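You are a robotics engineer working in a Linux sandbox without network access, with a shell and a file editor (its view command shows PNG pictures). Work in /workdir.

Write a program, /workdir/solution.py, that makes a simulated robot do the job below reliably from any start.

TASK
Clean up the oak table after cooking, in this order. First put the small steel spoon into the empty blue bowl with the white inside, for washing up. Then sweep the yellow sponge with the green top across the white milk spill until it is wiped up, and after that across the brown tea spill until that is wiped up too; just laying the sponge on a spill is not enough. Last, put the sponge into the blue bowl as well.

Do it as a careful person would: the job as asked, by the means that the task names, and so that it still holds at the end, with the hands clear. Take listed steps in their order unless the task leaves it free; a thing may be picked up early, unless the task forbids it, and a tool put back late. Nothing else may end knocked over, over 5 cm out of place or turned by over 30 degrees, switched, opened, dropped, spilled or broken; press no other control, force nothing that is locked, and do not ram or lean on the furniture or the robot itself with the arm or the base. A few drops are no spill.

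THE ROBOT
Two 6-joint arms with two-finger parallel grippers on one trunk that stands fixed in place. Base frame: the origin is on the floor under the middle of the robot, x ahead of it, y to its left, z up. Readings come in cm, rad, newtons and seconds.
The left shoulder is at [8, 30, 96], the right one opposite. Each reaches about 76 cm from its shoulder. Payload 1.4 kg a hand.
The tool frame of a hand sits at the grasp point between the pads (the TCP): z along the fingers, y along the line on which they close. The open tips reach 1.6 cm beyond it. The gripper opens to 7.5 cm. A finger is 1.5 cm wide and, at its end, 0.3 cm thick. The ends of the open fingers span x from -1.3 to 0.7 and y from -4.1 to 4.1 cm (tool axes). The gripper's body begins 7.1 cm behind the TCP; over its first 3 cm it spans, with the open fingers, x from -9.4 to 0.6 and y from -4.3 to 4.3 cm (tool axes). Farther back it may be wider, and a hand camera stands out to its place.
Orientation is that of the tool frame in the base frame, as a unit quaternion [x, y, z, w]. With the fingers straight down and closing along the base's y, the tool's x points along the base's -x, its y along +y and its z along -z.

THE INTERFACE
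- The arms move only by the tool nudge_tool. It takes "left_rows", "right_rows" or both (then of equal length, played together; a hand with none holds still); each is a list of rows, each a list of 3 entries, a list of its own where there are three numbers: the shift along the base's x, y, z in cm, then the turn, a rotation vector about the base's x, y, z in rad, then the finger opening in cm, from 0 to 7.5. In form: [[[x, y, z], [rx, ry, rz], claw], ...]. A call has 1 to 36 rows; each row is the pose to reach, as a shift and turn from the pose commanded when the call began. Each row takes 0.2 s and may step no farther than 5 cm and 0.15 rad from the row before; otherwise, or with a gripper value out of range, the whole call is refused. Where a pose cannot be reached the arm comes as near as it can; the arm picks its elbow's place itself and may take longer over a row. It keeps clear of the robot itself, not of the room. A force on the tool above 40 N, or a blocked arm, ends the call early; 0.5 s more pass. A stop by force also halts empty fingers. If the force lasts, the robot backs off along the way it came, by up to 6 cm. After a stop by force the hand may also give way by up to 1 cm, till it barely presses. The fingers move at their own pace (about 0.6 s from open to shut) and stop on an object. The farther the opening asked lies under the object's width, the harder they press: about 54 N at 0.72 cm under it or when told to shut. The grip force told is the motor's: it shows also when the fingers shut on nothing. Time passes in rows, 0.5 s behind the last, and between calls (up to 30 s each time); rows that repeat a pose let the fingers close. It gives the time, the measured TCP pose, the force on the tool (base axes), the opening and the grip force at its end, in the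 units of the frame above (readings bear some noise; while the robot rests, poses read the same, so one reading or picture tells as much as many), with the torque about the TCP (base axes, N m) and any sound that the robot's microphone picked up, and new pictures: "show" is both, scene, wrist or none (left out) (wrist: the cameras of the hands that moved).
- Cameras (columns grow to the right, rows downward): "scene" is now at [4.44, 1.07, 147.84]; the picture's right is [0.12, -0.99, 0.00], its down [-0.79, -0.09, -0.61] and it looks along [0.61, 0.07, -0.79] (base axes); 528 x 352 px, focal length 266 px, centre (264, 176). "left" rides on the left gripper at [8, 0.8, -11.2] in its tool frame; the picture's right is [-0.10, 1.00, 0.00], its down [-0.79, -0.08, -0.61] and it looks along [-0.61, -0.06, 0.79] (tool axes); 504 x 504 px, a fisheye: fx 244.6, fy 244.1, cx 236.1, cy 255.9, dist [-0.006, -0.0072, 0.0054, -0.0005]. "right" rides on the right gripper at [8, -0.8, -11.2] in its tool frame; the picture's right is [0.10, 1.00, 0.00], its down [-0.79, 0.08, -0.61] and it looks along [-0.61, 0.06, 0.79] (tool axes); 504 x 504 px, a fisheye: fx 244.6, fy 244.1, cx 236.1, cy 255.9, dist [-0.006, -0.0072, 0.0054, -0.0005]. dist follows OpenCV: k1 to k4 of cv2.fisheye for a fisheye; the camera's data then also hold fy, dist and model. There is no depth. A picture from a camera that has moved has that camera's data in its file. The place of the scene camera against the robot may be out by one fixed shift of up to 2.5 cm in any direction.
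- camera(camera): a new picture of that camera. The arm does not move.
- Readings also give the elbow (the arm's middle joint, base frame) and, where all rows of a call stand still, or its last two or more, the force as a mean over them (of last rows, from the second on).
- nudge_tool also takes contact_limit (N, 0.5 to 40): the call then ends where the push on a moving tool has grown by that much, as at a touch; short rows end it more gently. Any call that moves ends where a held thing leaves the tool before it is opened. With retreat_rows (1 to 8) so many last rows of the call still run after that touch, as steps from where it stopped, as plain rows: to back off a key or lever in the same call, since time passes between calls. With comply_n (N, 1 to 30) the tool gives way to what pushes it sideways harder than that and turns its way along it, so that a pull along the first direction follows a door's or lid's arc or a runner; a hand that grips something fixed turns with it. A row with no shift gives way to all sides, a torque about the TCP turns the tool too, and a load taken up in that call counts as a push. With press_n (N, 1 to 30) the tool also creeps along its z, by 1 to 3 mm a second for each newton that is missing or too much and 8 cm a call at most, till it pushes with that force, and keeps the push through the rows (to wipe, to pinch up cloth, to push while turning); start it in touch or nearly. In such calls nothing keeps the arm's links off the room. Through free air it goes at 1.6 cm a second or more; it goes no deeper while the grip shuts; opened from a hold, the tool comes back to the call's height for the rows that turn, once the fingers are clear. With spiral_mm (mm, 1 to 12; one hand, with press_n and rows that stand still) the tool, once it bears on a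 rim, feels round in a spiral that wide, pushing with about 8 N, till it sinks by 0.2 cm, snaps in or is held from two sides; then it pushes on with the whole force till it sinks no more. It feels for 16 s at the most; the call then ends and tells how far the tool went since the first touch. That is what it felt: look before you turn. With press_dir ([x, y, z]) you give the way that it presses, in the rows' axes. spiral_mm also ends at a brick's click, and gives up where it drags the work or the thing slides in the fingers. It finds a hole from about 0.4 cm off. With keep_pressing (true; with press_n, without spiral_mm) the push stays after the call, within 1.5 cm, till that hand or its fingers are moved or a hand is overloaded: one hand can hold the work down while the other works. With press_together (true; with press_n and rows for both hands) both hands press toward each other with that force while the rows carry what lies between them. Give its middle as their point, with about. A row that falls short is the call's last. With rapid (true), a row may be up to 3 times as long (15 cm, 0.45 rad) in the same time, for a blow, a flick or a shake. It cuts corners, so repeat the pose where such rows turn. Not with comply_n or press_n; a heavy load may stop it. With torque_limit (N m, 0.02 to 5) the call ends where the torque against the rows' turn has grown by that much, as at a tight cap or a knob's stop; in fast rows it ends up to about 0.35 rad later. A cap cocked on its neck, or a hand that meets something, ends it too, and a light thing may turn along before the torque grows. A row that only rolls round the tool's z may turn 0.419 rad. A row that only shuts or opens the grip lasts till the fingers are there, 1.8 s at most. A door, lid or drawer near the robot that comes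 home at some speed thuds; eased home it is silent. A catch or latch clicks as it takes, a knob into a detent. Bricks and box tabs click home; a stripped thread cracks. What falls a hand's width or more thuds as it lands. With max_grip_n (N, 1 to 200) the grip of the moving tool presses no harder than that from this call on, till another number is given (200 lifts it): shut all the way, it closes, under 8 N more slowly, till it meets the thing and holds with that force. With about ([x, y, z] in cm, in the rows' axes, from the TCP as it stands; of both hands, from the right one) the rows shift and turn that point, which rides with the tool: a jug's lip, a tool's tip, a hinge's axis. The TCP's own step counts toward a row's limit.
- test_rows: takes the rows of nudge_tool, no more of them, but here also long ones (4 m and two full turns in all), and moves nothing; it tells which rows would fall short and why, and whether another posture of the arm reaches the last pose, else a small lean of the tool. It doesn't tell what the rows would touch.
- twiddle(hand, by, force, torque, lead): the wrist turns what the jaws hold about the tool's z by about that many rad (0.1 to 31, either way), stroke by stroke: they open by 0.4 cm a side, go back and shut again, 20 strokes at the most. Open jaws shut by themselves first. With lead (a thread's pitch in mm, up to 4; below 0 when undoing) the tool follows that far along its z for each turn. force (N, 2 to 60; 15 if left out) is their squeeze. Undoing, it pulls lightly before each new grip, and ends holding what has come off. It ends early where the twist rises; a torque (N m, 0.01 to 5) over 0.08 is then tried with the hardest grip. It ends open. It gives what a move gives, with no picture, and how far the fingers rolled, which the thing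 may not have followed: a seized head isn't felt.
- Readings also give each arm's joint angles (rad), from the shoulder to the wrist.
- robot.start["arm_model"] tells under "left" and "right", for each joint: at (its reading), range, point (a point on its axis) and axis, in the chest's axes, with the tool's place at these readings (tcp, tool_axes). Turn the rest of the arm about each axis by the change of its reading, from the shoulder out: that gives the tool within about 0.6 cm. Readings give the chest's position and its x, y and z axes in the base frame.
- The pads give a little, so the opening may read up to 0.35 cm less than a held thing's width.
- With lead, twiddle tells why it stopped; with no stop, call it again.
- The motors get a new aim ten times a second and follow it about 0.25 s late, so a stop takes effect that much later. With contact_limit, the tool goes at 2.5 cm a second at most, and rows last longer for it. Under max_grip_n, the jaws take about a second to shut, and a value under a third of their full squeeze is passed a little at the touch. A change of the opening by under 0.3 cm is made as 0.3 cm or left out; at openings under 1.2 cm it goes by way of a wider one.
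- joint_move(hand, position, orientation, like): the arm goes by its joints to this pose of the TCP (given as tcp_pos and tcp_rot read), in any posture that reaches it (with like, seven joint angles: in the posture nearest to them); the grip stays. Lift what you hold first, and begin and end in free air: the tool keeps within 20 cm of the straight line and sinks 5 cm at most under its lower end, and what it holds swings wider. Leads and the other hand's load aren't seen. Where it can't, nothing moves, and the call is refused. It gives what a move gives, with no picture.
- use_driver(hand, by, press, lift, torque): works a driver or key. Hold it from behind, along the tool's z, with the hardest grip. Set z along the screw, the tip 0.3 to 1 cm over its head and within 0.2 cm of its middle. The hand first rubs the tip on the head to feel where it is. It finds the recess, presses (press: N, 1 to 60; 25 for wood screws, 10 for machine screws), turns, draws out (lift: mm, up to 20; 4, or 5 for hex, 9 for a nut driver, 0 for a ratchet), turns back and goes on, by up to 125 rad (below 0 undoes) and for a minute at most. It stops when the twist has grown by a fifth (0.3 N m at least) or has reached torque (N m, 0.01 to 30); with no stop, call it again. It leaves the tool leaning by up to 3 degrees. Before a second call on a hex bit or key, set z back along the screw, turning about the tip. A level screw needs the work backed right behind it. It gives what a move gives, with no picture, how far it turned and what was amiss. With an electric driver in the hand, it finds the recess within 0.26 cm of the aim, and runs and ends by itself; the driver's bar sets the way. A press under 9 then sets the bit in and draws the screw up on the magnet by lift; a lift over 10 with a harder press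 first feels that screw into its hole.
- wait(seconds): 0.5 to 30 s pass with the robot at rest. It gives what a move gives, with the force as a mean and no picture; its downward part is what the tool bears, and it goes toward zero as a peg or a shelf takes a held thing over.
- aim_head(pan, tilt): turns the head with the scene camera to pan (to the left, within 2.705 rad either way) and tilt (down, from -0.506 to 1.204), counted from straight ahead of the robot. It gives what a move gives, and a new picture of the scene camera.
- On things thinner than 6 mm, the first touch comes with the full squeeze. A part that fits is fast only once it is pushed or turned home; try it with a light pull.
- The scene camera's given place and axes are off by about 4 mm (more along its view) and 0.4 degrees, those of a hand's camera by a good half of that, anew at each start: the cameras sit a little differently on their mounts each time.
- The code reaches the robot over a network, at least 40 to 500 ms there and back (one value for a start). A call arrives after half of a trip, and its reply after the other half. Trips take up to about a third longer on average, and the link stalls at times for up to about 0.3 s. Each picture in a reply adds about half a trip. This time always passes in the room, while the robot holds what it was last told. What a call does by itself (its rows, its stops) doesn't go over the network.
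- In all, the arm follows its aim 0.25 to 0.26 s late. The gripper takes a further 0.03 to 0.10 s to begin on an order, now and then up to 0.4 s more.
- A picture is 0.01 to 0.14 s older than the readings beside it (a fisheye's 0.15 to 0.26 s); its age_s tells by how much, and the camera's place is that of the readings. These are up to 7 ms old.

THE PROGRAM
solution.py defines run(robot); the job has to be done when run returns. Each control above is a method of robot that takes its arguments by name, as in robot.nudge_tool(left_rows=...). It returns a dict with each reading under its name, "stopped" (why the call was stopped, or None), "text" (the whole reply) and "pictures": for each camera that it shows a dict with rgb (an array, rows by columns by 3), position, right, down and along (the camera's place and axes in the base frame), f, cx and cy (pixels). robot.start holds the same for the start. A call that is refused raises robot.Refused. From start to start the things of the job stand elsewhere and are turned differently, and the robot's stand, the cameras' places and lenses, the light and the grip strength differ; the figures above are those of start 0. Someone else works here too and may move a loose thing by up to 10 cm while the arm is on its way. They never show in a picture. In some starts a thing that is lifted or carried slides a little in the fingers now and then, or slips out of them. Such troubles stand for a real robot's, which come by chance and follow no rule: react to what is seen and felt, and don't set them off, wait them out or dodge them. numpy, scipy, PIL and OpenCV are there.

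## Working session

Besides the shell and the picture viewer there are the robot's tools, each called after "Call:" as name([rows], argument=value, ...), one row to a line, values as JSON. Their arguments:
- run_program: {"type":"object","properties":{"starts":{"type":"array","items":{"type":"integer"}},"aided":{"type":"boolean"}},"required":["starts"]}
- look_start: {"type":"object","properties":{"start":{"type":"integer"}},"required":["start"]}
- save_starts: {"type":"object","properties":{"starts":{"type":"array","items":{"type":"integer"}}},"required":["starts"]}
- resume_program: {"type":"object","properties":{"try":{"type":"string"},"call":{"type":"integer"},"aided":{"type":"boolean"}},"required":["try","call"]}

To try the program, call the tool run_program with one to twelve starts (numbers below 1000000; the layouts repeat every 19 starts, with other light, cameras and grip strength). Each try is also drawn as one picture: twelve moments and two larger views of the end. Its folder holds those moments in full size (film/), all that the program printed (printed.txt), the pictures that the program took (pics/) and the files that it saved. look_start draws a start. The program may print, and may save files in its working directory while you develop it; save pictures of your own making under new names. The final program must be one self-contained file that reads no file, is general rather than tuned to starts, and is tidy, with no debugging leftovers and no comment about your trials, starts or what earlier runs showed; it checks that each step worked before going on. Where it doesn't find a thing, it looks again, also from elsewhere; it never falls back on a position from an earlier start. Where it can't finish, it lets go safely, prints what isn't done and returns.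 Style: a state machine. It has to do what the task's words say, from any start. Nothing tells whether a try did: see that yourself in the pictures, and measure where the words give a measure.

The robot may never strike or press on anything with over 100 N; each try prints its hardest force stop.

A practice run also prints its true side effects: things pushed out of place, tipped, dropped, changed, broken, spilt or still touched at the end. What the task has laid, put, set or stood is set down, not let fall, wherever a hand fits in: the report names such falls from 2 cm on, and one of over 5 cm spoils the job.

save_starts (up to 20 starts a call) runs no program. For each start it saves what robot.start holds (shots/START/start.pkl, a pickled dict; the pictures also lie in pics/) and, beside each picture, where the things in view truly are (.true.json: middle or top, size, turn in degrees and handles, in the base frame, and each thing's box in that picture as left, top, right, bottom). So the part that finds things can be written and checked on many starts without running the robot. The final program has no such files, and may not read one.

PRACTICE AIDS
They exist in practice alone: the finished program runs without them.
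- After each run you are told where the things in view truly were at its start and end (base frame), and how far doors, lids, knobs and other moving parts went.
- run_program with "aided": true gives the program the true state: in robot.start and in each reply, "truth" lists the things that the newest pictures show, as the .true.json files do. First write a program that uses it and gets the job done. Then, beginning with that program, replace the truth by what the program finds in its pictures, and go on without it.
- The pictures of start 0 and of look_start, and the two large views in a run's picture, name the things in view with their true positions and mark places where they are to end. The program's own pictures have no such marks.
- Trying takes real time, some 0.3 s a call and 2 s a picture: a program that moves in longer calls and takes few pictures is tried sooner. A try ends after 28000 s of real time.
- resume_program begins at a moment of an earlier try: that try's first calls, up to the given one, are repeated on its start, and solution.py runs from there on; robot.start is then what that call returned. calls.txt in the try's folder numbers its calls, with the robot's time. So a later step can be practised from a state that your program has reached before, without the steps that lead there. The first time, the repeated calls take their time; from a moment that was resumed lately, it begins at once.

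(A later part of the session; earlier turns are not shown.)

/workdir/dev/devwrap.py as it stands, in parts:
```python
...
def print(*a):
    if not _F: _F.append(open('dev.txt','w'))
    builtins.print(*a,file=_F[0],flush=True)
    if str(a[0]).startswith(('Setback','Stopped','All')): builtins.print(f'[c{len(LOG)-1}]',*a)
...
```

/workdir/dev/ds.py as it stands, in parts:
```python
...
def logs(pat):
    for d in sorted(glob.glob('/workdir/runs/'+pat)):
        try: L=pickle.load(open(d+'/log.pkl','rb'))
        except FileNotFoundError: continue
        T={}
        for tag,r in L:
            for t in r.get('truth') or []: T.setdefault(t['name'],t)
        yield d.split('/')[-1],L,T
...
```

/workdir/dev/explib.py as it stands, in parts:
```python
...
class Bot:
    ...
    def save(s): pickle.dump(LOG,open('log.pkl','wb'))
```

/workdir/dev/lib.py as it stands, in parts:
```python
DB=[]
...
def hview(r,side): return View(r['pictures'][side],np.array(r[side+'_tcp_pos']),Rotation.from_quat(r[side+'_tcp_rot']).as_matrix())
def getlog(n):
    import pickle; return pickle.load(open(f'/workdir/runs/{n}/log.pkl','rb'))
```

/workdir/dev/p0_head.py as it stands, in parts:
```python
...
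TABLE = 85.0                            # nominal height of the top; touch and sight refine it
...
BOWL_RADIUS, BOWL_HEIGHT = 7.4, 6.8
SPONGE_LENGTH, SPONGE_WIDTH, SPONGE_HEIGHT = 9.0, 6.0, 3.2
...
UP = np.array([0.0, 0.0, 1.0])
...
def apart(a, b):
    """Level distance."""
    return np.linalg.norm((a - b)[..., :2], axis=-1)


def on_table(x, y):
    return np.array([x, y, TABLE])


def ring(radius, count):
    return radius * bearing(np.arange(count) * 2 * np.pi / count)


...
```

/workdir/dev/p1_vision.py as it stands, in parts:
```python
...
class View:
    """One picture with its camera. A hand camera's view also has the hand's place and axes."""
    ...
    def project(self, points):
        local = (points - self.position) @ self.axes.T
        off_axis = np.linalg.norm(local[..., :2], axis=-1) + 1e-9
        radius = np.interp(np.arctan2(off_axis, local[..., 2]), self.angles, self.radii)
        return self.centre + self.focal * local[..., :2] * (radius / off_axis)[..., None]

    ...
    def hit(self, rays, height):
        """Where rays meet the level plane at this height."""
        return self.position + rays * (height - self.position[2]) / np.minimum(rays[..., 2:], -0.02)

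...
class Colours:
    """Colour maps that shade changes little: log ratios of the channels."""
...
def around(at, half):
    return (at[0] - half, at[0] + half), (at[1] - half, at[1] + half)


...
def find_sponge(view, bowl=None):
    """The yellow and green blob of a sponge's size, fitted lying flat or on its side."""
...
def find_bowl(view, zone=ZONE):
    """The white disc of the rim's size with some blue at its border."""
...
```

```bash
cd /workdir/dev; cat p4_job.py; cat devwrap.py; cat build.sh
```

```text
# ---------------------------------------------------------------- the job

class State(Enum):
    SURVEY = auto()
    PICK = auto()
    STOW = auto()
    WIPE = auto()
    SET_DOWN = auto()
    RECOVER = auto()
    DONE = auto()


class Job:
    def __init__(self, robot):
        self.link = Link(robot)
        self.arms = [Arm(self.link, side) for side in ("left", "right")]
        self.table = Table()
        self.planner = Planner(self.arms, self.table)
        self.open_steps = list(STEPS)
        self.attempts = Counter()
        self.wipes = {name: [] for name in SPILLS}      # what remained after each wipe
        self.unchecked = None                           # the step that was last carried out
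        self.hold = self.serves = self.purpose = None

    def run(self):
        handlers = {State.SURVEY: self.survey, State.PICK: self.pick, State.STOW: self.stow, State.WIPE: self.wipe,
                    State.SET_DOWN: self.set_down, State.RECOVER: self.recover}
        state = State.SURVEY
        try:
            while state is not State.DONE:
                try:
                    state = handlers[state]()
                except Setback as setback:
                    print(f"Setback: {setback}.")
                    self.count("setbacks", 14)
                    state = State.RECOVER
            print("All is done.")
        except Stuck as stuck:
            self.give_up()
            print(f"Stopped, since {stuck}. Not done: {'; '.join(STEPS[step] for step in self.open_steps)}.")

    def count(self, what, limit):
        self.attempts[what] += 1
        if self.attempts[what] > limit:
            raise Stuck(f"there were too many {what}")

    # SURVEY

    def survey(self):
        """Look at the table, tick off what is done, and choose the hold for the next step."""
        self.park()
        table = self.table
        spoon_yaw = table.sighted["spoon"].yaw if "spoon" in table.sighted else 0.0
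        table.sighted, table.close, table.top = {}, {}, None
        for view in self.views():
            self.read(view, spoon_yaw)
            if not self.missing():
                break
        else:
            raise Stuck(f"the {self.missing()[0]} cannot be found")
        self.park()
        self.unchecked = None
        if not self.open_steps:
            return State.DONE
        self.purpose = self.open_steps[0]
        self.count(f"attempts to {STEPS[self.purpose]}", 8)
        self.hold, self.serves = self.planner.choose(tool_for(self.purpose), self.purpose)
        return State.PICK

    def park(self):
        for arm in self.arms:
            if np.linalg.norm(arm.pose[:3] - arm.rest[:3]) > 4:
                arm.travel(arm.rest)

    def views(self):
        """Views of the table: from the head at several angles, then from each hand."""
        for pan, tilt in HEAD_POSES:
            yield View(self.link.call("aim_head", pan=pan, tilt=tilt)["pictures"]["scene"])
        for arm in self.arms:
            for x, inward in ((38, 15), (48, 28)):
                at = np.array([x, arm.base[1] - np.sign(arm.base[1]) * inward, TABLE + 22])
                arm.travel(hand_poses(at, azimuth(at - arm.base), 0.35))
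                view = arm.look()
                view.position, view.tcp = view.position - self.table.drift, view.tcp - self.table.drift
                yield view
            self.park()

    def read(self, view, spoon_yaw):
        """Add what this view shows to what is known."""
        table, sighted = self.table, self.table.sighted
        top = TopView(view, TABLE)
        if table.top is None:
            table.top, table.edge = top, find_front_edge(top)
            if self.unchecked in SPILLS:
                self.wipes[self.unchecked].append(table.spills[self.unchecked].remains(top))
        finders = {"bowl": lambda: find_bowl(view), "sponge": lambda: find_sponge(view, sighted.get("bowl")),
                   "spoon": lambda: find_spoon(view, ZONE, sighted.get("bowl"))}
        for name, find in finders.items():
            fit = None if name in sighted else find()
            if fit is not None:
                sighted[name] = fit.thing
        if "bowl" in sighted and "spoon" not in sighted:
            covered = "spoon" not in self.open_steps and self.is_done("sponge")
            if covered or shows_spoon(view, sighted["bowl"]):
                sighted["spoon"] = Thing(sighted["bowl"].at, spoon_yaw, in_bowl=True)
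        taken = [(thing.at, 10 if name == "bowl" else 6) for name, thing in sighted.items()]
        for name in SPILLS:
            spill = None if name in table.spills else find_spill(top, name, taken)
            if spill is not None:
                table.spills[name] = spill
        self.open_steps = [step for step in STEPS if not self.is_done(step)]

    def is_done(self, step):
        if step in SPILLS:
            left = self.wipes[step]
            return bool(left) and (left[-1] < 0.3 or len(left) > 1 and left[-2] - 0.1 < left[-1] < 0.55)
        return step in self.table.sighted and self.table.sighted[step].in_bowl

    def missing(self):
        known = {*self.table.sighted, *self.table.spills}
        return [name for name in ("bowl", *STEPS) if name not in known]

    # PICK

    def pick(self):
        """Centre the hand over the thing by its own camera, take hold and lift."""
        hold, table = self.hold, self.table
        arm, name = hold.arm, hold.name

        def grasp():
            thing = table.place(name)
            if self.planner.grasp_ease(hold, thing.at, thing.yaw) < -0.25:
                raise Setback(f"the {name} no longer lies well for this hold")
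            return hold.poses(thing.at, thing.yaw)

        arm.opening = OPEN
        clear = TIPS + 1.2 + (1.5 if name == "spoon" else SPONGE_WIDTH if hold.on_side else SPONGE_HEIGHT)
        arm.travel(raised(grasp(), clear + 4 - hold.height), table.obstacles())
        for _ in range(3):
            if self.look_at(arm, name)[1] < 3.5:
                break
            arm.follow(arm.within_reach(raised(grasp(), clear + 4 - hold.height)), 2.5)
        arm.descend(raised(grasp(), clear - hold.height), 0.8)
        if self.look_at(arm, name)[1] > 2.5:
            raise Setback(f"the {name} has moved")
        table.calibrate(name)
        arm.opening = hold.spread
        arm.settle(raised(grasp(), clear - hold.height), 0.3, (0.3, 1, 0.2), tries=4)
        arm.descend(raised(grasp(), TIPS + 1.2 - hold.height), 0.4)
        arm.touch_down(3)
        if hold.height > TIPS:
            arm.lift(hold.height - TIPS)
        arm.set_fingers(hold.squeeze)
        if not hold.is_firm():
            raise Setback(f"the {arm.side} hand missed the {name}")
        arm.hold = hold
        arm.lift(CARRY)
        if not self.serves:
            return State.SET_DOWN
        return State.WIPE if self.purpose in SPILLS else State.STOW

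    def look_at(self, arm, name):
        """Find a thing with the hand's camera; gives the fit, and how far that is from where it was taken to be."""
        view, before = arm.look(), self.table.place(name)
        if name == "sponge":
            fit = find_sponge(view)
        else:
            fit = (find_bowl if name == "bowl" else find_spoon)(view, around(before.at, 20))
        if fit is None or np.linalg.norm(fit.tilt) > 0.2 or fit.thing.on_side != before.on_side:
            raise Setback(f"the {arm.side} hand does not see the {name} as it was")
        if name == "sponge":
            fit.thing.yaw = before.yaw + wrap(2 * (fit.thing.yaw - before.yaw)) / 2
        self.table.close[name] = fit.thing
        return fit, apart(fit.thing.at, before.at)

    # STOW

    def stow(self):
        """Carry the thing over the bowl, centre it by the hand's camera, lower it in and let go."""
        hold, table = self.hold, self.table
        arm = hold.arm

        def release():
            plan = self.planner.stow(hold)
            if plan.ease < -0.1:
                raise Setback("the bowl is out of reach with this hold")
            return plan.poses

        for _ in range(3):
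            goal = release()
            arm.travel(raised(goal, TABLE + 14 - goal[2]), table.obstacles(hold.name))
            fit, moved = self.look_at(arm, "bowl")
            if moved < 3:
                break
        table.calibrate("bowl")
        goal = raised(release(), -np.clip(fit.rise, -0.7, 0.7))
        arm.settle(raised(goal, arm.pose[2] - goal[2] - 1), 0.6, (1, 1, 0))
        arm.descend(goal, 0.5)
        if hold.name == "spoon":
            table.sighted["spoon"].yaw = goal[3] - hold.turn
        self.let_go(arm, 2.8 if hold.name == "spoon" else OPEN)
        return State.SURVEY

    def let_go(self, arm, opening):
        """Open the fingers and draw them straight up, slowly while they are beside the thing."""
        arm.hold = None
        arm.set_fingers(opening)
        arm.follow(arm.within_reach(raised(arm.pose, np.linspace(0, 6, 7))), 1.2)

    # WIPE

    def wipe(self):
        """Press the sponge on the table beside the spill and sweep it to and fro, in three lanes."""
        hold, arm = self.hold, self.hold.arm
        ends = self.planner.wipe(hold, self.purpose).poses
        forward = hand_poses(bearing(ends[0, 3]), 0.0, 0.0)
        self.unchecked = self.purpose
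        for shift, way in ((0, 1), (-LANE, -1), (LANE, 1)):
            lane = arm.within_reach(np.linspace(*ends[::way], 15) + shift * forward)
            start = lane[1]
            arm.travel(raised(start, CARRY), self.table.obstacles("sponge"))
            arm.descend(raised(start, 0.8), 0.7)
            arm.touch_down(WIPE_FORCE)
            stroke = np.vstack([lane[2:], lane[-1], lane[::-1], lane[0]])
            arm.play([[(pose[:3] - start[:3]).tolist(), [0, 0, 0], arm.opening] for pose in stroke],
                     press_n=WIPE_FORCE, press_dir=[0, 0, -1])
            arm.lift(CARRY)
        self.purpose = list(STEPS)[list(STEPS).index(self.purpose) + 1]
        return State.SET_DOWN

    # SET_DOWN

    def set_down(self):
        """Lay the held thing on a free place, turned to suit what it is needed for next."""
        hold, arm = self.hold, self.hold.arm
        goal = self.planner.rest(hold, self.purpose)
        arm.travel(raised(goal, CARRY), self.table.obstacles(hold.name))
        arm.descend(raised(goal, 0.8), 1.0)
        arm.touch_down(2)
        self.let_go(arm, hold.spread)
        return State.SURVEY

    # RECOVER

    def recover(self):
        """Free the hands after a setback."""
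        for arm in self.arms:
            if arm.hold is not None:
                arm.lift(max(0.5, TABLE + arm.hold.height + CARRY - arm.pose[2]))
                return State.SET_DOWN
            if arm.pose[2] < TABLE + 10:
                self.let_go(arm, max(arm.opening, self.hold.spread if self.hold else OPEN))
        return State.SURVEY

    def give_up(self):
        """Put down what is held and take the hands away, as far as that can still be done."""
        with suppress(Setback):
            if self.recover() is State.SET_DOWN:
                self.set_down()
        for arm in self.arms:
            if arm.hold is not None:
                with suppress(Setback):
                    arm.play(arm.stay(30), press_n=3, press_dir=[0, 0, -1])
                with suppress(Setback):
                    self.let_go(arm, arm.hold.spread)
        with suppress(Setback):
            self.park()


def tool_for(step):
    return "spoon" if step == "spoon" else "sponge"


def run(robot):
    Job(robot).run()


# ---- development wrapper
import pickle, traceback
np.set_printoptions(suppress=True, precision=2, linewidth=200)
import builtins
_F=[]
def print(*a):
    if not _F: _F.append(open('dev.txt','w'))
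    builtins.print(*a,file=_F[0],flush=True)
    if str(a[0]).startswith(('Setback','Stopped','All')): builtins.print(f'[c{len(LOG)-1}]',*a)
LOG=[]; TRUTH={}; NOW=['start']
TN={'spoon':'steel spice spoon','sponge':'sponge','bowl':'cereal bowl'}
def DBG(*a): print('  #',*[np.round(x,2) if not isinstance(x,str) and x is not None else x for x in a])
def _note(tag,r):
    LOG.append((tag,r))
    for t in r.get('truth') or []: TRUTH[t['name']]=t
_call=Link.call
def call(self,control,**k):
    r=_call(self,control,**k); _note(NOW[0],r)
    for side in('left','right'):
        rows=k.get(side+'_rows')
        if rows:
            a=Arm(self,side); p=a.pose
            print(f"    c{len(LOG)-1} t{r['time_s']} {side[0]} n{len(rows)}{' P' if 'press_n' in k else ''} d{np.round(rows[-1][0],1)} -> {p[:3]} h{np.degrees(p[3]):.0f} l{np.degrees(p[4]):.0f} F{r[side+'_ft_force']} op{r[side+'_opening']} g{r[side+'_finger_force']}",r['stopped'] or '',[q for q in r if 'reach' in q or 'sound' in q or 'hear' in q] or '')
    return r
Link.call=call
def _truth(name,at):
    t=TRUTH.get(TN[name]); return '' if t is None else f"err {at[:2]-t['centre'][:2]} z{t['centre'][2]}"
def _state(n):
    f=getattr(Job,n)
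    def g(self):
        NOW[0]=n; print('STATE',n,'call',len(LOG)-1,self.purpose); s=f(self)
        if n=='survey':
            for k,t in self.table.sighted.items(): print('  seen',k,t.at[:2],f'{np.degrees(t.yaw):.0f}','side'*t.on_side,'in'*t.in_bowl,_truth(k,t.at))
            print('  spills',{k:v.at[:2] for k,v in self.table.spills.items()},'left',{k:np.round(v,2) for k,v in self.wipes.items()},'drift',self.table.drift[:2])
            if s is State.PICK: h=self.hold; print('  hold',h.name,h.arm.side,f'turn {h.turn:.1f} lean {np.degrees(h.lean):.0f}',self.serves)
        return s
    setattr(Job,n,g)
for n in('survey','pick','stow','wipe','set_down','recover'): _state(n)
_look=Job.look_at
def look_at(self,arm,name):
    f,m=_look(self,arm,name); print(f'  look c{len(LOG)-1}',name,f.thing.at[:2],f'{np.degrees(f.thing.yaw):.0f} moved {m:.1f} tilt',np.degrees(f.tilt[:2]).round(1),f'rise {f.rise:.1f} misfit {f.misfit:.1f}',_truth(name,f.thing.at)); return f,m
Job.look_at=look_at
_run=run
def run(robot):
    _note('start',robot.start)
    try: _run(robot)
    finally: pickle.dump(LOG,open('log.pkl','wb'))
#!/bin/bash
cd /workdir/dev
if [ "$1" = final ]; then cat p0_head.py p1_vision.py p2_arm.py p3_plan.py p4_job.py | grep -v '^ *DBG(' > ../solution.py
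else cat p0_head.py p1_vision.py p2_arm.py p3_plan.py p4_job.py devwrap.py > ../solution.py; fi
python3 -m pyflakes ../solution.py 2>/dev/null; python3 -m py_compile ../solution.py && wc -l ../solution.py; rm -rf ../__pycache__
```

```bash
cd /workdir/dev; cat lib.py ds.py sub.py ev.py sp.py tv.py th.py tp.py; ls ../runs; ls ../runs/009_start0 ../runs/009_start0/pics | head -60
```

```text
DB=[]
def DBG(*a): DB.append(a)
exec(''.join(open('/workdir/dev/'+f).read() for f in('p0_head.py','p1_vision.py','p2_arm.py','p3_plan.py','p4_job.py')))
np.set_printoptions(suppress=True,precision=2,linewidth=200)
def syaw(g):
    k=np.array(g['corners'])[:,:2]; e=max([k[1]-k[0],k[2]-k[1]],key=np.linalg.norm); return np.arctan2(e[1],e[0])
def hview(r,side): return View(r['pictures'][side],np.array(r[side+'_tcp_pos']),Rotation.from_quat(r[side+'_tcp_rot']).as_matrix())
def getlog(n):
    import pickle; return pickle.load(open(f'/workdir/runs/{n}/log.pkl','rb'))
import pickle,glob,numpy as np
def logs(pat):
    for d in sorted(glob.glob('/workdir/runs/'+pat)):
        try: L=pickle.load(open(d+'/log.pkl','rb'))
        except FileNotFoundError: continue
        T={}
        for tag,r in L:
            for t in r.get('truth') or []: T.setdefault(t['name'],t)
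        yield d.split('/')[-1],L,T
def masala(T):
    if 'round steel masala box' in T: return np.array(T['round steel masala box']['centre'])*[1,1,0]+[0,0,85]
    return np.array(T['wooden tikki presser']['centre'])*[1,1,0]+[3.1,87.8,85]
def sub(f,*pairs):
    s=open(f).read()
    for a,b in pairs:
        assert s.count(a)==1,(f,s.count(a),a); s=s.replace(a,b)
    open(f,'w').write(s)
def between(f,a,b,new):
    s=open(f).read(); i=s.index(a); j=s.index(b,i); open(f,'w').write(s[:i]+new+s[j:])
# compact digest of a try's dev log
import sys,re,glob
for d in [x for p in sys.argv[2:] for x in sorted(glob.glob('/workdir/runs/'+p))]:
    print('==',d.split('/')[-1]); keep=sys.argv[1]
    for l in open(d+'/dev.txt'):
        l=re.sub(r'\s+',' ',l.replace('array','').replace(', dtype=float64','').replace(', dtype=float32','')).strip()
        if keep=='s':
            if l.startswith('spills'): print('  ',l[l.index('left'):])
            elif l.startswith(('hold','Setback','Stopped','All')) or ('reach' in l) or 'sound' in l: print('  ',l[:170])
        elif re.search(keep,l): print('  ',l[:170])
# before/after top views of the spills at every survey
from ds import *; from common import top; import cv2,sys,re
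rows=[]
for pat in sys.argv[1:]:
  for n,L,T in logs(pat):
    txt=open(f'/workdir/runs/{n}/dev.txt').read(); m=re.search(r"'milk': array\(\[(.*?)\]\), 'tea': array\(\[(.*?)\]\)",txt)
    if not m: continue
    c=(np.array(eval(m.group(1)))+np.array(eval(m.group(2))))/2
    S=[r['pictures']['scene'] for t,r in L if t=='survey' and 'scene' in (r.get('pictures') or {})]
    ims=[top(p,c[0]-8,c[0]+8,c[1]-15,c[1]+15,85,0.1)[:158,:298].copy() for p in (S[0],S[-1])]
    cv2.putText(ims[0],n,(2,12),0,0.45,(255,255,0)); rows.append(np.hstack(ims))
if len(rows)%2: rows.append(rows[0]*0)
cv2.imwrite('/tmp/a.png',np.vstack([np.hstack(rows[k:k+2]) for k in range(0,len(rows),2)])[...,::-1])
from lib import *; from ds import *; import sys
for nm,L,T in logs(sys.argv[1]):
  T=dict(T); o=nm+' '; n=0
  for tag,r in L:
    for t in r.get('truth') or []: T[t['name']]=t
    if tag=='start' or 'scene' not in (r.get('pictures') or {}) or tag not in('scene','survey','park'): continue
    v=View(r['pictures']['scene']); DB.clear(); b=find_bowl(v); sp=find_spoon(v)
    if b: shows_spoon(v,b.thing)
    D={d[0]:d[1] for d in DB}; n+=1
    o+=f"[s{D.get('spoon score',0):.2f} d{D.get('dark area',-1):.1f}{' IN' if T['steel spice spoon']['centre'][2]>87 else ''}] "
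    if n>=int(sys.argv[2]): break
  print(o)
import sys,time
SC=[];SP=[]
exec(open('p0_head.py').read()+open('p1_vision.py').read())
from ds import *
np.set_printoptions(suppress=True)
def syaw(g):
    k=np.array(g['corners'])[:,:2]; e=max([k[1]-k[0],k[2]-k[1]],key=np.linalg.norm); return np.arctan2(e[1],e[0])
for nm,L,T in logs(sys.argv[1]):
  T=dict(T); held=False
  for j,(tag,r) in enumerate(L):
    for t in r.get('truth') or []: T[t['name']]=t
    for side in('left','right'):
      if side not in (r.get('pictures') or {}) or tag in('start','grip','lift','open','press'): continue
      tcp=np.array(r[side+'_tcp_pos']); R=Rotation.from_quat(r[side+'_tcp_rot']).as_matrix()
      v=View(r['pictures'][side],tcp,R); t0=time.time()
      o=f'{nm} {j} {tag} {side} z{tcp[2]-85:.1f} l{np.degrees(np.arccos(-R[2,2])):.0f} '
      d=lambda t,n:(t.at[:2]-T[n]['centre'][:2]).round(1)
      for n in('steel spice spoon','sponge','cereal bowl'):
        c=np.array(T[n]['centre'])
        if apart(c,tcp)>10: continue
        if n=='sponge' and tag!='place':
            f=find_sponge(v)
            o+=f"sponge {d(f.thing,n)} y{np.degrees(wrap(2*(f.thing.yaw-syaw(T[n])))/2):.0f} t{np.degrees(f.tilt[:2]).round(1)} r{f.rise:.1f} m{f.misfit:.1f} {f.thing.on_side} " if f else 'sponge none '
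        elif n=='cereal bowl':
            f=find_bowl(v,around(c,18))
            o+=f"bowl {d(f.thing,n)} t{np.degrees(f.tilt[:2]).round(1)} r{f.rise:.1f} m{f.misfit:.1f} s{f.score:.2f} " if f else 'bowl none '
        elif n!='sponge' and tag!='place':
            f=find_spoon(v,around(c,18))
            o+=f"spoon {d(f.thing,n)} y{np.degrees(wrap(f.thing.yaw-np.radians(T[n]['yaw']))):.0f} t{np.degrees(f.tilt[:2]).round(1)} r{f.rise:.1f} m{f.misfit:.1f} s{SP[-1]:.2f} " if f else 'spoon none '
      print(o,f'{time.time()-t0:.1f}s')
from lib import *; from common import load,IDS; from ds import masala; import time
for i in IDS:
    s,T=load(i)
    class R: start=s
    j=Job(R); t=j.table; m=masala(T) if ('round steel masala box' in T or 'wooden tikki presser' in T) else on_table(76.1,44.3)
    P=lambda n: on_table(*T[n]['centre'][:2])
    t.sighted={'bowl':Thing(P('cereal bowl')),'spoon':Thing(P('steel spice spoon'),np.radians(T['steel spice spoon']['yaw'])),'sponge':Thing(P('sponge'),syaw(T['sponge']))}
    t.spills={'milk':Spill('milk',m+[-14,-26.6,0],None),'tea':Spill('tea',m+[-10,-42.3,0],None)}
    o=f'{i} '; t0=time.time()
    for step in STEPS:
        n=tool_for(step); h,ok=j.planner.choose(n,step); th=t.place(n); p=j.planner.use(h,step)
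        o+=f"| {step} {h.arm.side[0]} t{h.turn:.0f} l{np.degrees(h.lean):.0f} g{j.planner.grasp_ease(h,th.at,th.yaw):.1f} u{p.ease:.1f}{'' if ok else ' RELOC'} "
        if step in SPILLS: o+=f'len{apart(*p.poses):.0f} '
        if step=='spoon': t.sighted['spoon']=Thing(P('cereal bowl'),p.poses[3]-h.turn,in_bowl=True)
    print(o,f'{time.time()-t0:.1f}')
002_start0
002_start4
003_start4
004_start4
005_start12
005_start5
006_start19
006_start20
006_start21
006_start22
006_start23
006_start24
006_start25
006_start26
006_start28
006_start29
006_start30
006_start31
007_start1
008_start1
009_start0
009_start17
009_start7
../runs/009_start0:
calls.txt
dev.txt
film
film.png
log.pkl
pics
printed.txt
solution.py

../runs/009_start0/pics:
000_left.json
000_left.png
000_right.json
000_right.png
000_scene.json
000_scene.png
004_scene.json
004_scene.png
008_right.json
008_right.png
011_right.json
011_right.png
019_right.json
019_right.png
029_scene.json
029_scene.png
032_left.json
032_left.png
036_left.json
036_left.png
084_scene.json
084_scene.png
086_left.json
086_left.png
091_left.json
091_left.png
136_scene.json
136_scene.png
138_right.json
138_right.png
142_right.json
142_right.png
147_scene.json
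147_scene.png
149_right.json
149_right.png
153_right.json
153_right.png
158_scene.json
158_scene.png
160_right.json
160_right.png
164_right.json
164_right.png
170_scene.json
170_scene.png
173_right.json
173_right.png
176_right.json
```

View /workdir/start0/pics/000_scene.png

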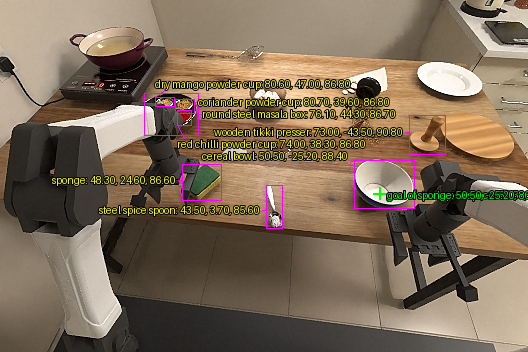

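```bash
cd /workdir/dev; python3 ev.py 'STATE|look|Setback|hold|seen|All|Stopped' 009_start0 | head -120; cat ../runs/009_start0/printed.txt | tail -20
```

```text
== 009_start0
   STATE survey call 0 None
   seen bowl [ 49.66 -25.38] 5 err [-0.84 -0.18] z88.4
   seen sponge [47.66 24.26] 148 err [-0.64 -0.34] z86.6
   seen spoon [42.19 3.14] 17 err [-1.31 -0.56] z85.6
   hold spoon right turn 0.0 lean 20 True
   STATE pick call 3 spoon
   look c6 spoon [43.95 2.47] 11 moved 1.9 tilt [ 0.4 -6. ] rise -0.1 misfit 0.7 err [ 0.45 -1.23] z85.6
   look c9 spoon [44.08 2.58] 11 moved 0.2 tilt [-0.1 -6.1] rise 0.2 misfit 0.7 err [ 0.58 -1.12] z85.6
   STATE stow call 13 spoon
   look c15 bowl [ 51.02 -25.03] 20 moved 1.1 tilt [-3.9 -4.5] rise 0.9 misfit 0.5 err [0.52 0.17] z88.4
   STATE survey call 21 spoon
   seen bowl [ 49.57 -25.34] -13 err [-0.93 -0.14] z88.4
   seen sponge [47.63 24.25] 148 err [-0.67 -0.35] z86.6
   seen spoon [ 49.57 -25.34] 10 in err [-3.93 -0.84] z89.6
   hold sponge left turn 3.1 lean 35 True
   STATE pick call 23 milk
   look c25 sponge [48.57 24.45] 147 moved 0.7 tilt [-0.8 0.9] rise -0.9 misfit 0.4 err [ 0.27 -0.15] z86.6
   look c29 sponge [48.5 24.69] 148 moved 0.2 tilt [-0.8 1.9] rise -0.7 misfit 0.5 err [0.2 0.09] z86.6
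   STATE wipe call 37 milk
   STATE set_down call 59 tea
   STATE survey call 64 tea
   seen bowl [ 49.56 -25.33] -5 err [-0.94 -0.13] z88.4
   seen sponge [53.34 23.73] 142 err [-0.46 -0.27] z86.6
   seen spoon [ 49.56 -25.33] 10 in err [-3.54 -0.73] z89.5
   hold sponge left turn 3.1 lean 45 True
   STATE pick call 66 tea
   look c68 sponge [54.01 23.97] 142 moved 0.7 tilt [-1.1 1.2] rise -1.0 misfit 0.4 err [ 0.21 -0.03] z86.6
   look c72 sponge [54.1 23.78] 140 moved 0.2 tilt [-3.2 -2.3] rise -0.5 misfit 1.9 err [ 0.3 -0.22] z86.6
   STATE wipe call 80 tea
   STATE set_down call 102 sponge
   STATE survey call 108 sponge
   seen bowl [ 49.57 -25.33] -7 err [-0.93 -0.13] z88.4
   seen sponge [54.98 4.6 ] 1 err [-0.52 -0.3 ] z86.6
   seen spoon [ 49.57 -25.33] 10 in err [-3.53 -0.73] z89.5
   hold sponge right turn 0.0 lean 45 True
   STATE pick call 110 sponge
   look c112 sponge [56.35 3.86] -2 moved 1.0 tilt [-1.8 -4.5] rise 0.4 misfit 0.7 err [ 0.85 -1.04] z86.6
   Setback: the right hand does not see the sponge as it was.
   STATE recover call 116 sponge
   STATE survey call 118 sponge
   seen bowl [ 49.57 -25.34] -5 err [-0.93 -0.14] z88.4
   seen sponge [54.96 4.6 ] 1 err [-0.54 -0.3 ] z86.6
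   seen spoon [ 49.57 -25.34] 10 in err [-3.53 -0.74] z89.5
   hold sponge right turn 0.0 lean 45 True
   STATE pick call 120 sponge
   look c122 sponge [56.36 3.84] -2 moved 1.0 tilt [-2. -4.6] rise 0.4 misfit 0.7 err [ 0.86 -1.06] z86.6
   Setback: the right hand does not see the sponge as it was.
   STATE recover call 126 sponge
   STATE survey call 128 sponge
   seen bowl [ 49.56 -25.33] 0 err [-0.94 -0.13] z88.4
   seen sponge [54.95 4.6 ] 1 err [-0.55 -0.3 ] z86.6
   seen spoon [ 49.56 -25.33] 10 in err [-3.54 -0.73] z89.5
   hold sponge right turn 0.0 lean 45 True
   STATE pick call 130 sponge
   look c132 sponge [56.34 3.83] -3 moved 1.0 tilt [-2. -4.5] rise 0.3 misfit 0.7 err [ 0.84 -1.07] z86.6
   Setback: the right hand does not see the sponge as it was.
   STATE recover call 136 sponge
   STATE survey call 138 sponge
   seen bowl [ 49.58 -25.34] -1 err [-0.92 -0.14] z88.4
   seen sponge [54.95 4.6 ] 1 err [-0.55 -0.3 ] z86.6
   seen spoon [ 49.58 -25.34] 10 in err [-3.52 -0.74] z89.5
   hold sponge right turn 0.0 lean 45 True
   STATE pick call 141 sponge
   look c144 sponge [56.43 3.74] -3 moved 1.1 tilt [-1.9 -4.5] rise 0.4 misfit 0.7 err [ 0.93 -1.16] z86.6
   look c147 sponge [56.94 3.63] -5 moved 0.5 tilt [ -1.7 -11. ] rise 0.7 misfit 1.6 err [ 1.44 -1.27] z86.6
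   STATE stow call 154 sponge
   look c157 bowl [ 50.69 -25.35] -6 moved 0.2 tilt [-2.9 -1.2] rise 1.1 misfit 1.6 err [ 0.19 -0.15] z88.4
   STATE survey call 164 sponge
   seen bowl [ 49.31 -25.15] 7 err [-1.19 0.05] z88.4
   seen sponge [ 49.31 -25.15] 0 in err [-0.49 0.25] z90.5
   seen spoon [ 49.31 -25.15] 10 in err [-3.79 -0.65] z89.5
   All is done.
[c116] Setback: the right hand does not see the sponge as it was.
[c126] Setback: the right hand does not see the sponge as it was.
[c136] Setback: the right hand does not see the sponge as it was.
[c166] All is done.
```

```bash
cd /workdir/dev; cat > t12.py <<'E'
from lib import *
L=getlog('009_start0')
from PIL import Image
ims=[]
for c in (112,116,147,157):
    r=L[c][1]; p=L[c-1][1]
    v=View(r['pictures']['right'],np.array(p['right_tcp_pos']),Rotation.from_quat(p['right_tcp_rot']).as_matrix())
    rgb = cv2.GaussianBlur(v.rgb, (0, 0), 0.7); colours=Colours(rgb)
    spots = v.hit(v.rays, TABLE + SPONGE_HEIGHT)
    area = ((spots - v.position) ** 2).sum(-1) / v.focal.prod()
    inside = v.clear & (colours.bright > 2.9)
    green = inside & (colours.red < -0.06) & (colours.yellow - colours.red > 0.25)
    both = green | inside & (colours.yellow - colours.red > 0.4)
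    print(c,v.position,(area*both).sum(),(area*green).sum(), find_sponge(v))
    im=np.clip(v.rgb,0,255).astype(np.uint8).copy(); e=cv2.Canny(both.astype(np.uint8)*255,50,100)>0; im[e]=[255,0,255]; e=cv2.Canny(green.astype(np.uint8)*255,50,100)>0; im[e]=[0,255,255]
    ims.append(im)
Image.fromarray(np.vstack([np.hstack(ims[:2]),np.hstack(ims[2:])])).save('/tmp/a.png')
E
python3 t12.py
```

```text
112 [40.39  3.75 97.96] 35.39496922910388 28.156911434857285 Fit(thing=Thing(at=array([56.35,  3.86, 85.  ]), yaw=np.float64(3.099892116059593), on_side=False, in_bowl=False), tilt=array([-0.03, -0.08,  0.  ]), rise=np.float64(0.3539273284683861), misfit=np.float64(0.7067552997410557))
116 [40.65  3.71 92.66] 12.690783892691252 7.954620427614871 None
147 [40.75  3.75 93.34] 16.888293665505145 10.638057572956319 Fit(thing=Thing(at=array([56.94,  3.63, 85.  ]), yaw=np.float64(3.058189164225109), on_side=False, in_bowl=False), tilt=array([-0.03, -0.19,  0.  ]), rise=np.float64(0.6802902676462339), misfit=np.float64(1.598296262149006))
157 [ 35.4  -28.86 101.23] 339.5764810899189 160.08619179731033 None
```

View /tmp/a.png

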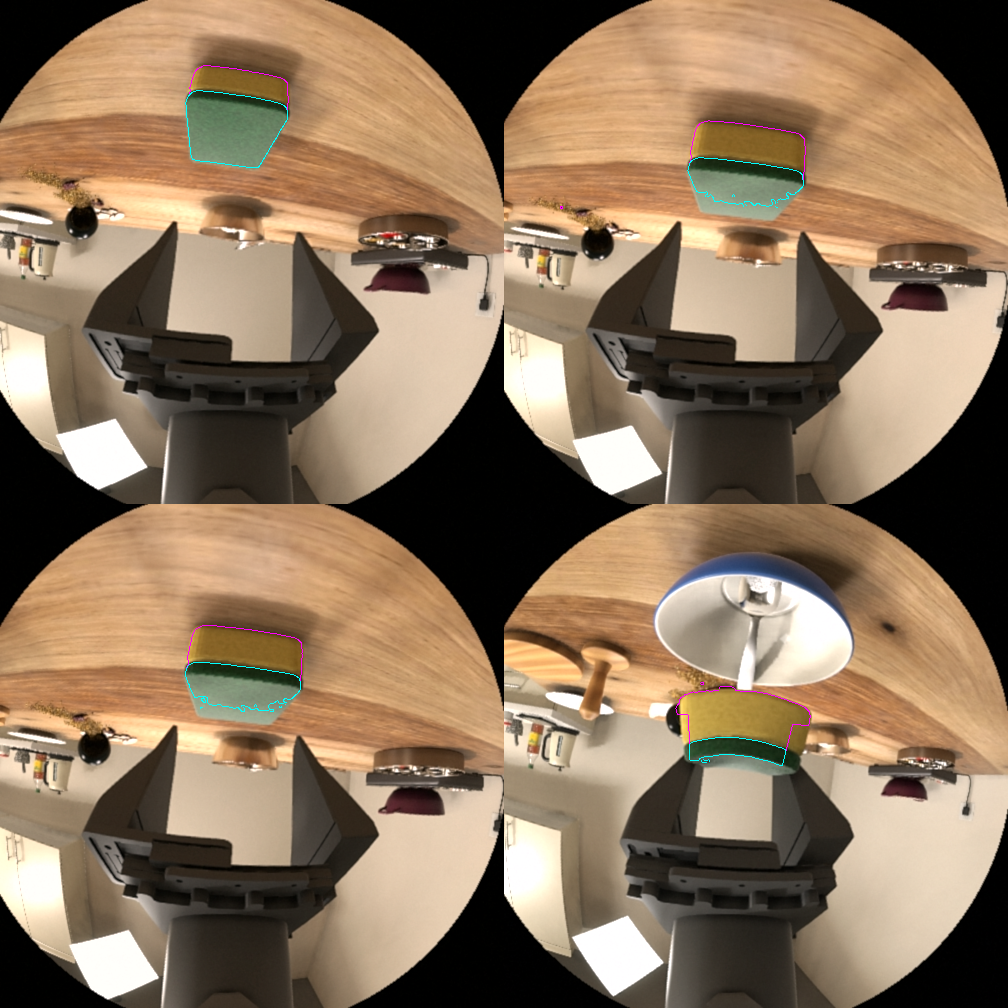

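```bash
cd /workdir/dev; cat > t12.py <<'E'
from lib import *
L=getlog('009_start0')
for c in (116,):
    r=L[c][1]; p=L[c-1][1]
    v=View(r['pictures']['right'],np.array(p['right_tcp_pos']),Rotation.from_quat(p['right_tcp_rot']).as_matrix())
    rgb = cv2.GaussianBlur(v.rgb, (0, 0), 0.7); C=Colours(rgb)
    for y in range(165,232,4): print(y,rgb[y,235].round(),C.red[y,235].round(2),C.yellow[y,235].round(2))
    print('wall',C.red[270,100],C.yellow[270,100])
r=L[157][1]; p=L[156][1]
v=View(r['pictures']['right'],np.array(p['right_tcp_pos']),Rotation.from_quat(p['right_tcp_rot']).as_matrix())
rgb = cv2.GaussianBlur(v.rgb, (0, 0), 0.7); C=Colours(rgb)
for y,x in ((140,200),(130,300),(110,180),(170,290)): print(rgb[y,x].round(),C.red[y,x].round(2),C.yellow[y,x].round(2))
E
python3 t12.py
```

```text
165 [26. 39. 19.] -0.37 0.6
169 [26. 43. 21.] -0.44 0.61
173 [62. 86. 59.] -0.31 0.35
177 [130. 151. 121.] -0.15 0.21
181 [132. 152. 123.] -0.13 0.2
185 [136. 155. 126.] -0.13 0.2
189 [135. 153. 126.] -0.12 0.19
193 [134. 152. 125.] -0.12 0.19
197 [137. 152. 128.] -0.1 0.17
201 [145. 160. 134.] -0.1 0.17
205 [152. 165. 140.] -0.08 0.16
209 [160. 173. 148.] -0.08 0.15
213 [166. 176. 153.] -0.05 0.14
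217 [183. 150. 117.] 0.19 0.24
221 [184. 125.  87.] 0.37 0.35
225 [177. 132.  95.] 0.28 0.31
229 [129.  97.  71.] 0.27 0.29
wall 0.109240055 0.13984537
[150. 137. 118.] 0.09 0.14
[266. 255. 255.] 0.04 -0.0
[199. 185. 170.] 0.07 0.09
[243. 226. 202.] 0.07 0.11
```

```bash
cd /workdir/dev; cat > t13.py <<'E'
from lib import *; from ds import *
from PIL import Image
ims=[]
for nm,L,T in logs('00[2-9]_*'):
  T=dict(T); last=None
  for j,(tag,r) in enumerate(L):
    for t in r.get('truth') or []: T[t['name']]=t
    if 'left_tcp_pos' in r: last=r
    for side in('left','right'):
      if side not in (r.get('pictures') or {}) or tag=='start' or 'cereal bowl' not in T: continue
      tcp=np.array(last[side+'_tcp_pos']); R=Rotation.from_quat(last[side+'_tcp_rot']).as_matrix()
      c=np.array(T['cereal bowl']['centre'])
      if apart(c,tcp)>7: continue
      v=View(r['pictures'][side],tcp,R); DB.clear()
      f=find_bowl(v,around(c,20))
      print(nm,j,tag,side,f'z{tcp[2]-85:.1f} l{np.degrees(np.arccos(-R[2,2])):.0f}',DB and round(float(DB[0][1]),2), f and ((f.thing.at-c)[:2].round(1),np.degrees(f.tilt[:2]).round(1),round(f.rise,1),round(f.misfit,1)))
E
python3 t13.py
```

```text
002_start0 10 bowl right z14.1 l11 0.86 (array([-0.4, -0.8]), array([-1.5, -4. ]), np.float64(0.1), np.float64(0.3))
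002_start4 10 bowl right z16.8 l17 0.99 (array([ 0.1, -0.2]), array([-2. ,  2.2]), np.float64(-0.2), np.float64(0.3))
005_start12 13 place right z15.4 l6 0.67 (array([ 0.3, -0.4]), array([ 0.3, -1.4]), np.float64(-0.3), np.float64(0.2))
005_start12 16 place right z7.9 l5 [] None
005_start12 17 open right z7.9 l5 [] None
005_start12 18 lift right z15.3 l5 0.6 (array([ 0.3, -0.3]), array([ 0.6, -1.5]), np.float64(-0.2), np.float64(0.3))
005_start12 26 place right z13.9 l30 0.83 (array([ 0., -0.]), array([-1.2, -1.9]), np.float64(0.1), np.float64(0.6))
005_start12 29 place right z5.8 l30 [] None
005_start12 30 open right z5.9 l31 [] None
005_start12 31 lift right z15.0 l29 0.74 (array([0.1, 0.2]), array([ 0.2, -2.9]), np.float64(0.0), np.float64(0.7))
005_start5 13 place right z15.1 l22 0.57 (array([-2.9, -0.5]), array([-3.5,  3.7]), np.float64(1.1), np.float64(2.8))
005_start5 16 place right z7.0 l21 [] None
005_start5 17 open right z7.0 l21 [] None
005_start5 18 lift right z12.8 l20 0.47 (array([-2.5,  0. ]), array([-1.5,  1.9]), np.float64(1.7), np.float64(3.7))
005_start5 26 place right z14.5 l30 0.96 (array([ 0.7, -0.1]), array([-0. , -4.2]), np.float64(0.8), np.float64(0.3))
005_start5 29 place right z5.6 l30 0.42 (array([-0.3, -5.5]), array([-0.3,  0.4]), np.float64(0.4), np.float64(5.3))
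005_start5 30 open right z5.6 l30 0.43 (array([-1.7, -4.1]), array([-0.1,  1.8]), np.float64(0.3), np.float64(6.7))
005_start5 31 lift right z16.5 l31 0.98 (array([ 0.8, -0. ]), array([-0.3, -4.1]), np.float64(0.8), np.float64(0.3))
007_start1 16 stow right z13.8 l34 0.97 (array([-0.2,  0.5]), array([-1.4,  1. ]), np.float64(-0.3), np.float64(0.3))
008_start1 16 stow right z13.6 l34 0.96 (array([-0.2,  0.5]), array([-1.4,  0.9]), np.float64(-0.3), np.float64(0.3))
008_start1 114 stow right z14.4 l25 0.7 (array([-0.1,  0.1]), array([-0.5,  0.2]), np.float64(-0.3), np.float64(0.3))
009_start0 15 stow right z13.1 l34 0.73 (array([0.5, 0.2]), array([-3.8, -4.1]), np.float64(0.9), np.float64(0.5))
009_start0 157 stow right z13.7 l44 0.71 (array([ 0.1, -0.1]), array([-2.3, -0.8]), np.float64(1.0), np.float64(1.9))
009_start17 36 stow right z13.4 l34 0.99 (array([-0. ,  0.3]), array([1.5, 1.5]), np.float64(-0.3), np.float64(0.3))
009_start7 25 stow right z14.6 l35 0.9 (array([0.2, 0.2]), array([-1.8, -1.3]), np.float64(0.3), np.float64(0.4))
009_start7 139 stow right z14.5 l40 0.89 (array([ 0.4, -0. ]), array([-2. , -1.3]), np.float64(0.3), np.float64(0.4))
```

```bash
cd /workdir/dev; python3 tv.py '00[6-9]_*' 4
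```

```text
006_start19 [s0.80 d1.8] [s0.83 d0.8] [s0.82 d1.2] 
006_start20 [s0.79 d0.0] [s0.78 d0.0] [s0.82 d0.0] 
006_start21 [s0.79 d0.1] [s0.80 d0.1] [s0.82 d0.0] 
006_start22 [s0.82 d0.1] [s0.81 d0.1] [s0.83 d0.0] 
006_start23 [s0.82 d0.0] [s0.81 d0.1] [s0.86 d0.1] 
006_start24 [s0.86 d0.0] [s0.85 d0.0] [s0.88 d0.0] 
006_start25 [s0.87 d0.1] [s0.85 d0.0] [s0.88 d0.1] 
006_start26 [s0.85 d0.0] [s0.87 d0.0] [s0.87 d0.0] 
006_start28 [s0.86 d0.0] [s0.88 d0.0] [s0.87 d0.0] 
006_start29 [s0.88 d0.0] [s0.88 d0.0] [s0.89 d0.0] 
006_start30 [s0.86 d0.0] [s0.87 d1.9] [s0.87 d0.5] 
006_start31 [s0.84 d0.0] [s0.84 d0.1] [s0.86 d0.3] 
007_start1 [s0.74 d0.4] [s0.37 d21.2 IN] [s0.37 d21.1 IN] [s0.39 d21.6 IN] 
008_start1 [s0.74 d0.0] [s0.38 d22.0 IN] [s0.32 d21.5 IN] [s0.32 d21.9 IN] 
009_start0 [s0.76 d0.9] [s0.40 d16.4 IN] [s0.36 d17.0 IN] [s0.41 d16.1 IN] 
009_start17 [s0.90 d1.8] [s0.82 d2.2] [s0.56 d15.1 IN] 
009_start7 [s0.85 d1.1] [s0.85 d1.1] [s0.31 d15.4 IN] [s0.30 d13.2 IN] 
```

```bash
cd /workdir/dev; cat > t14.py <<'E'
from lib import *; from ds import *
from PIL import Image
ims=[]
for nm,j in (('005_start5',13),('005_start5',16),('005_start5',29),('005_start12',13),('005_start12',16),('005_start12',29)):
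    L=getlog(nm); r=L[j][1]; v=hview(r,'right')
    T={t['name']:t for tag,q in L[:j+1] for t in q.get('truth') or []}
    c=on_table(*T['cereal bowl']['centre'][:2])
    im=np.clip(v.rgb,0,255).astype(np.uint8).copy()
    for p in v.project(c+ring(BOWL_RADIUS,48)+BOWL_HEIGHT*UP): cv2.circle(im,tuple(int(x) for x in p),2,(255,0,0),-1)
    im[cv2.Canny(v.clear.astype(np.uint8)*255,50,100)>0]=[0,255,0]
    ims.append(im[:400])
Image.fromarray(np.vstack([np.hstack(ims[:3]),np.hstack(ims[3:])])).save('/tmp/a.png')
E
python3 t14.py
```

```text
(no output)
```

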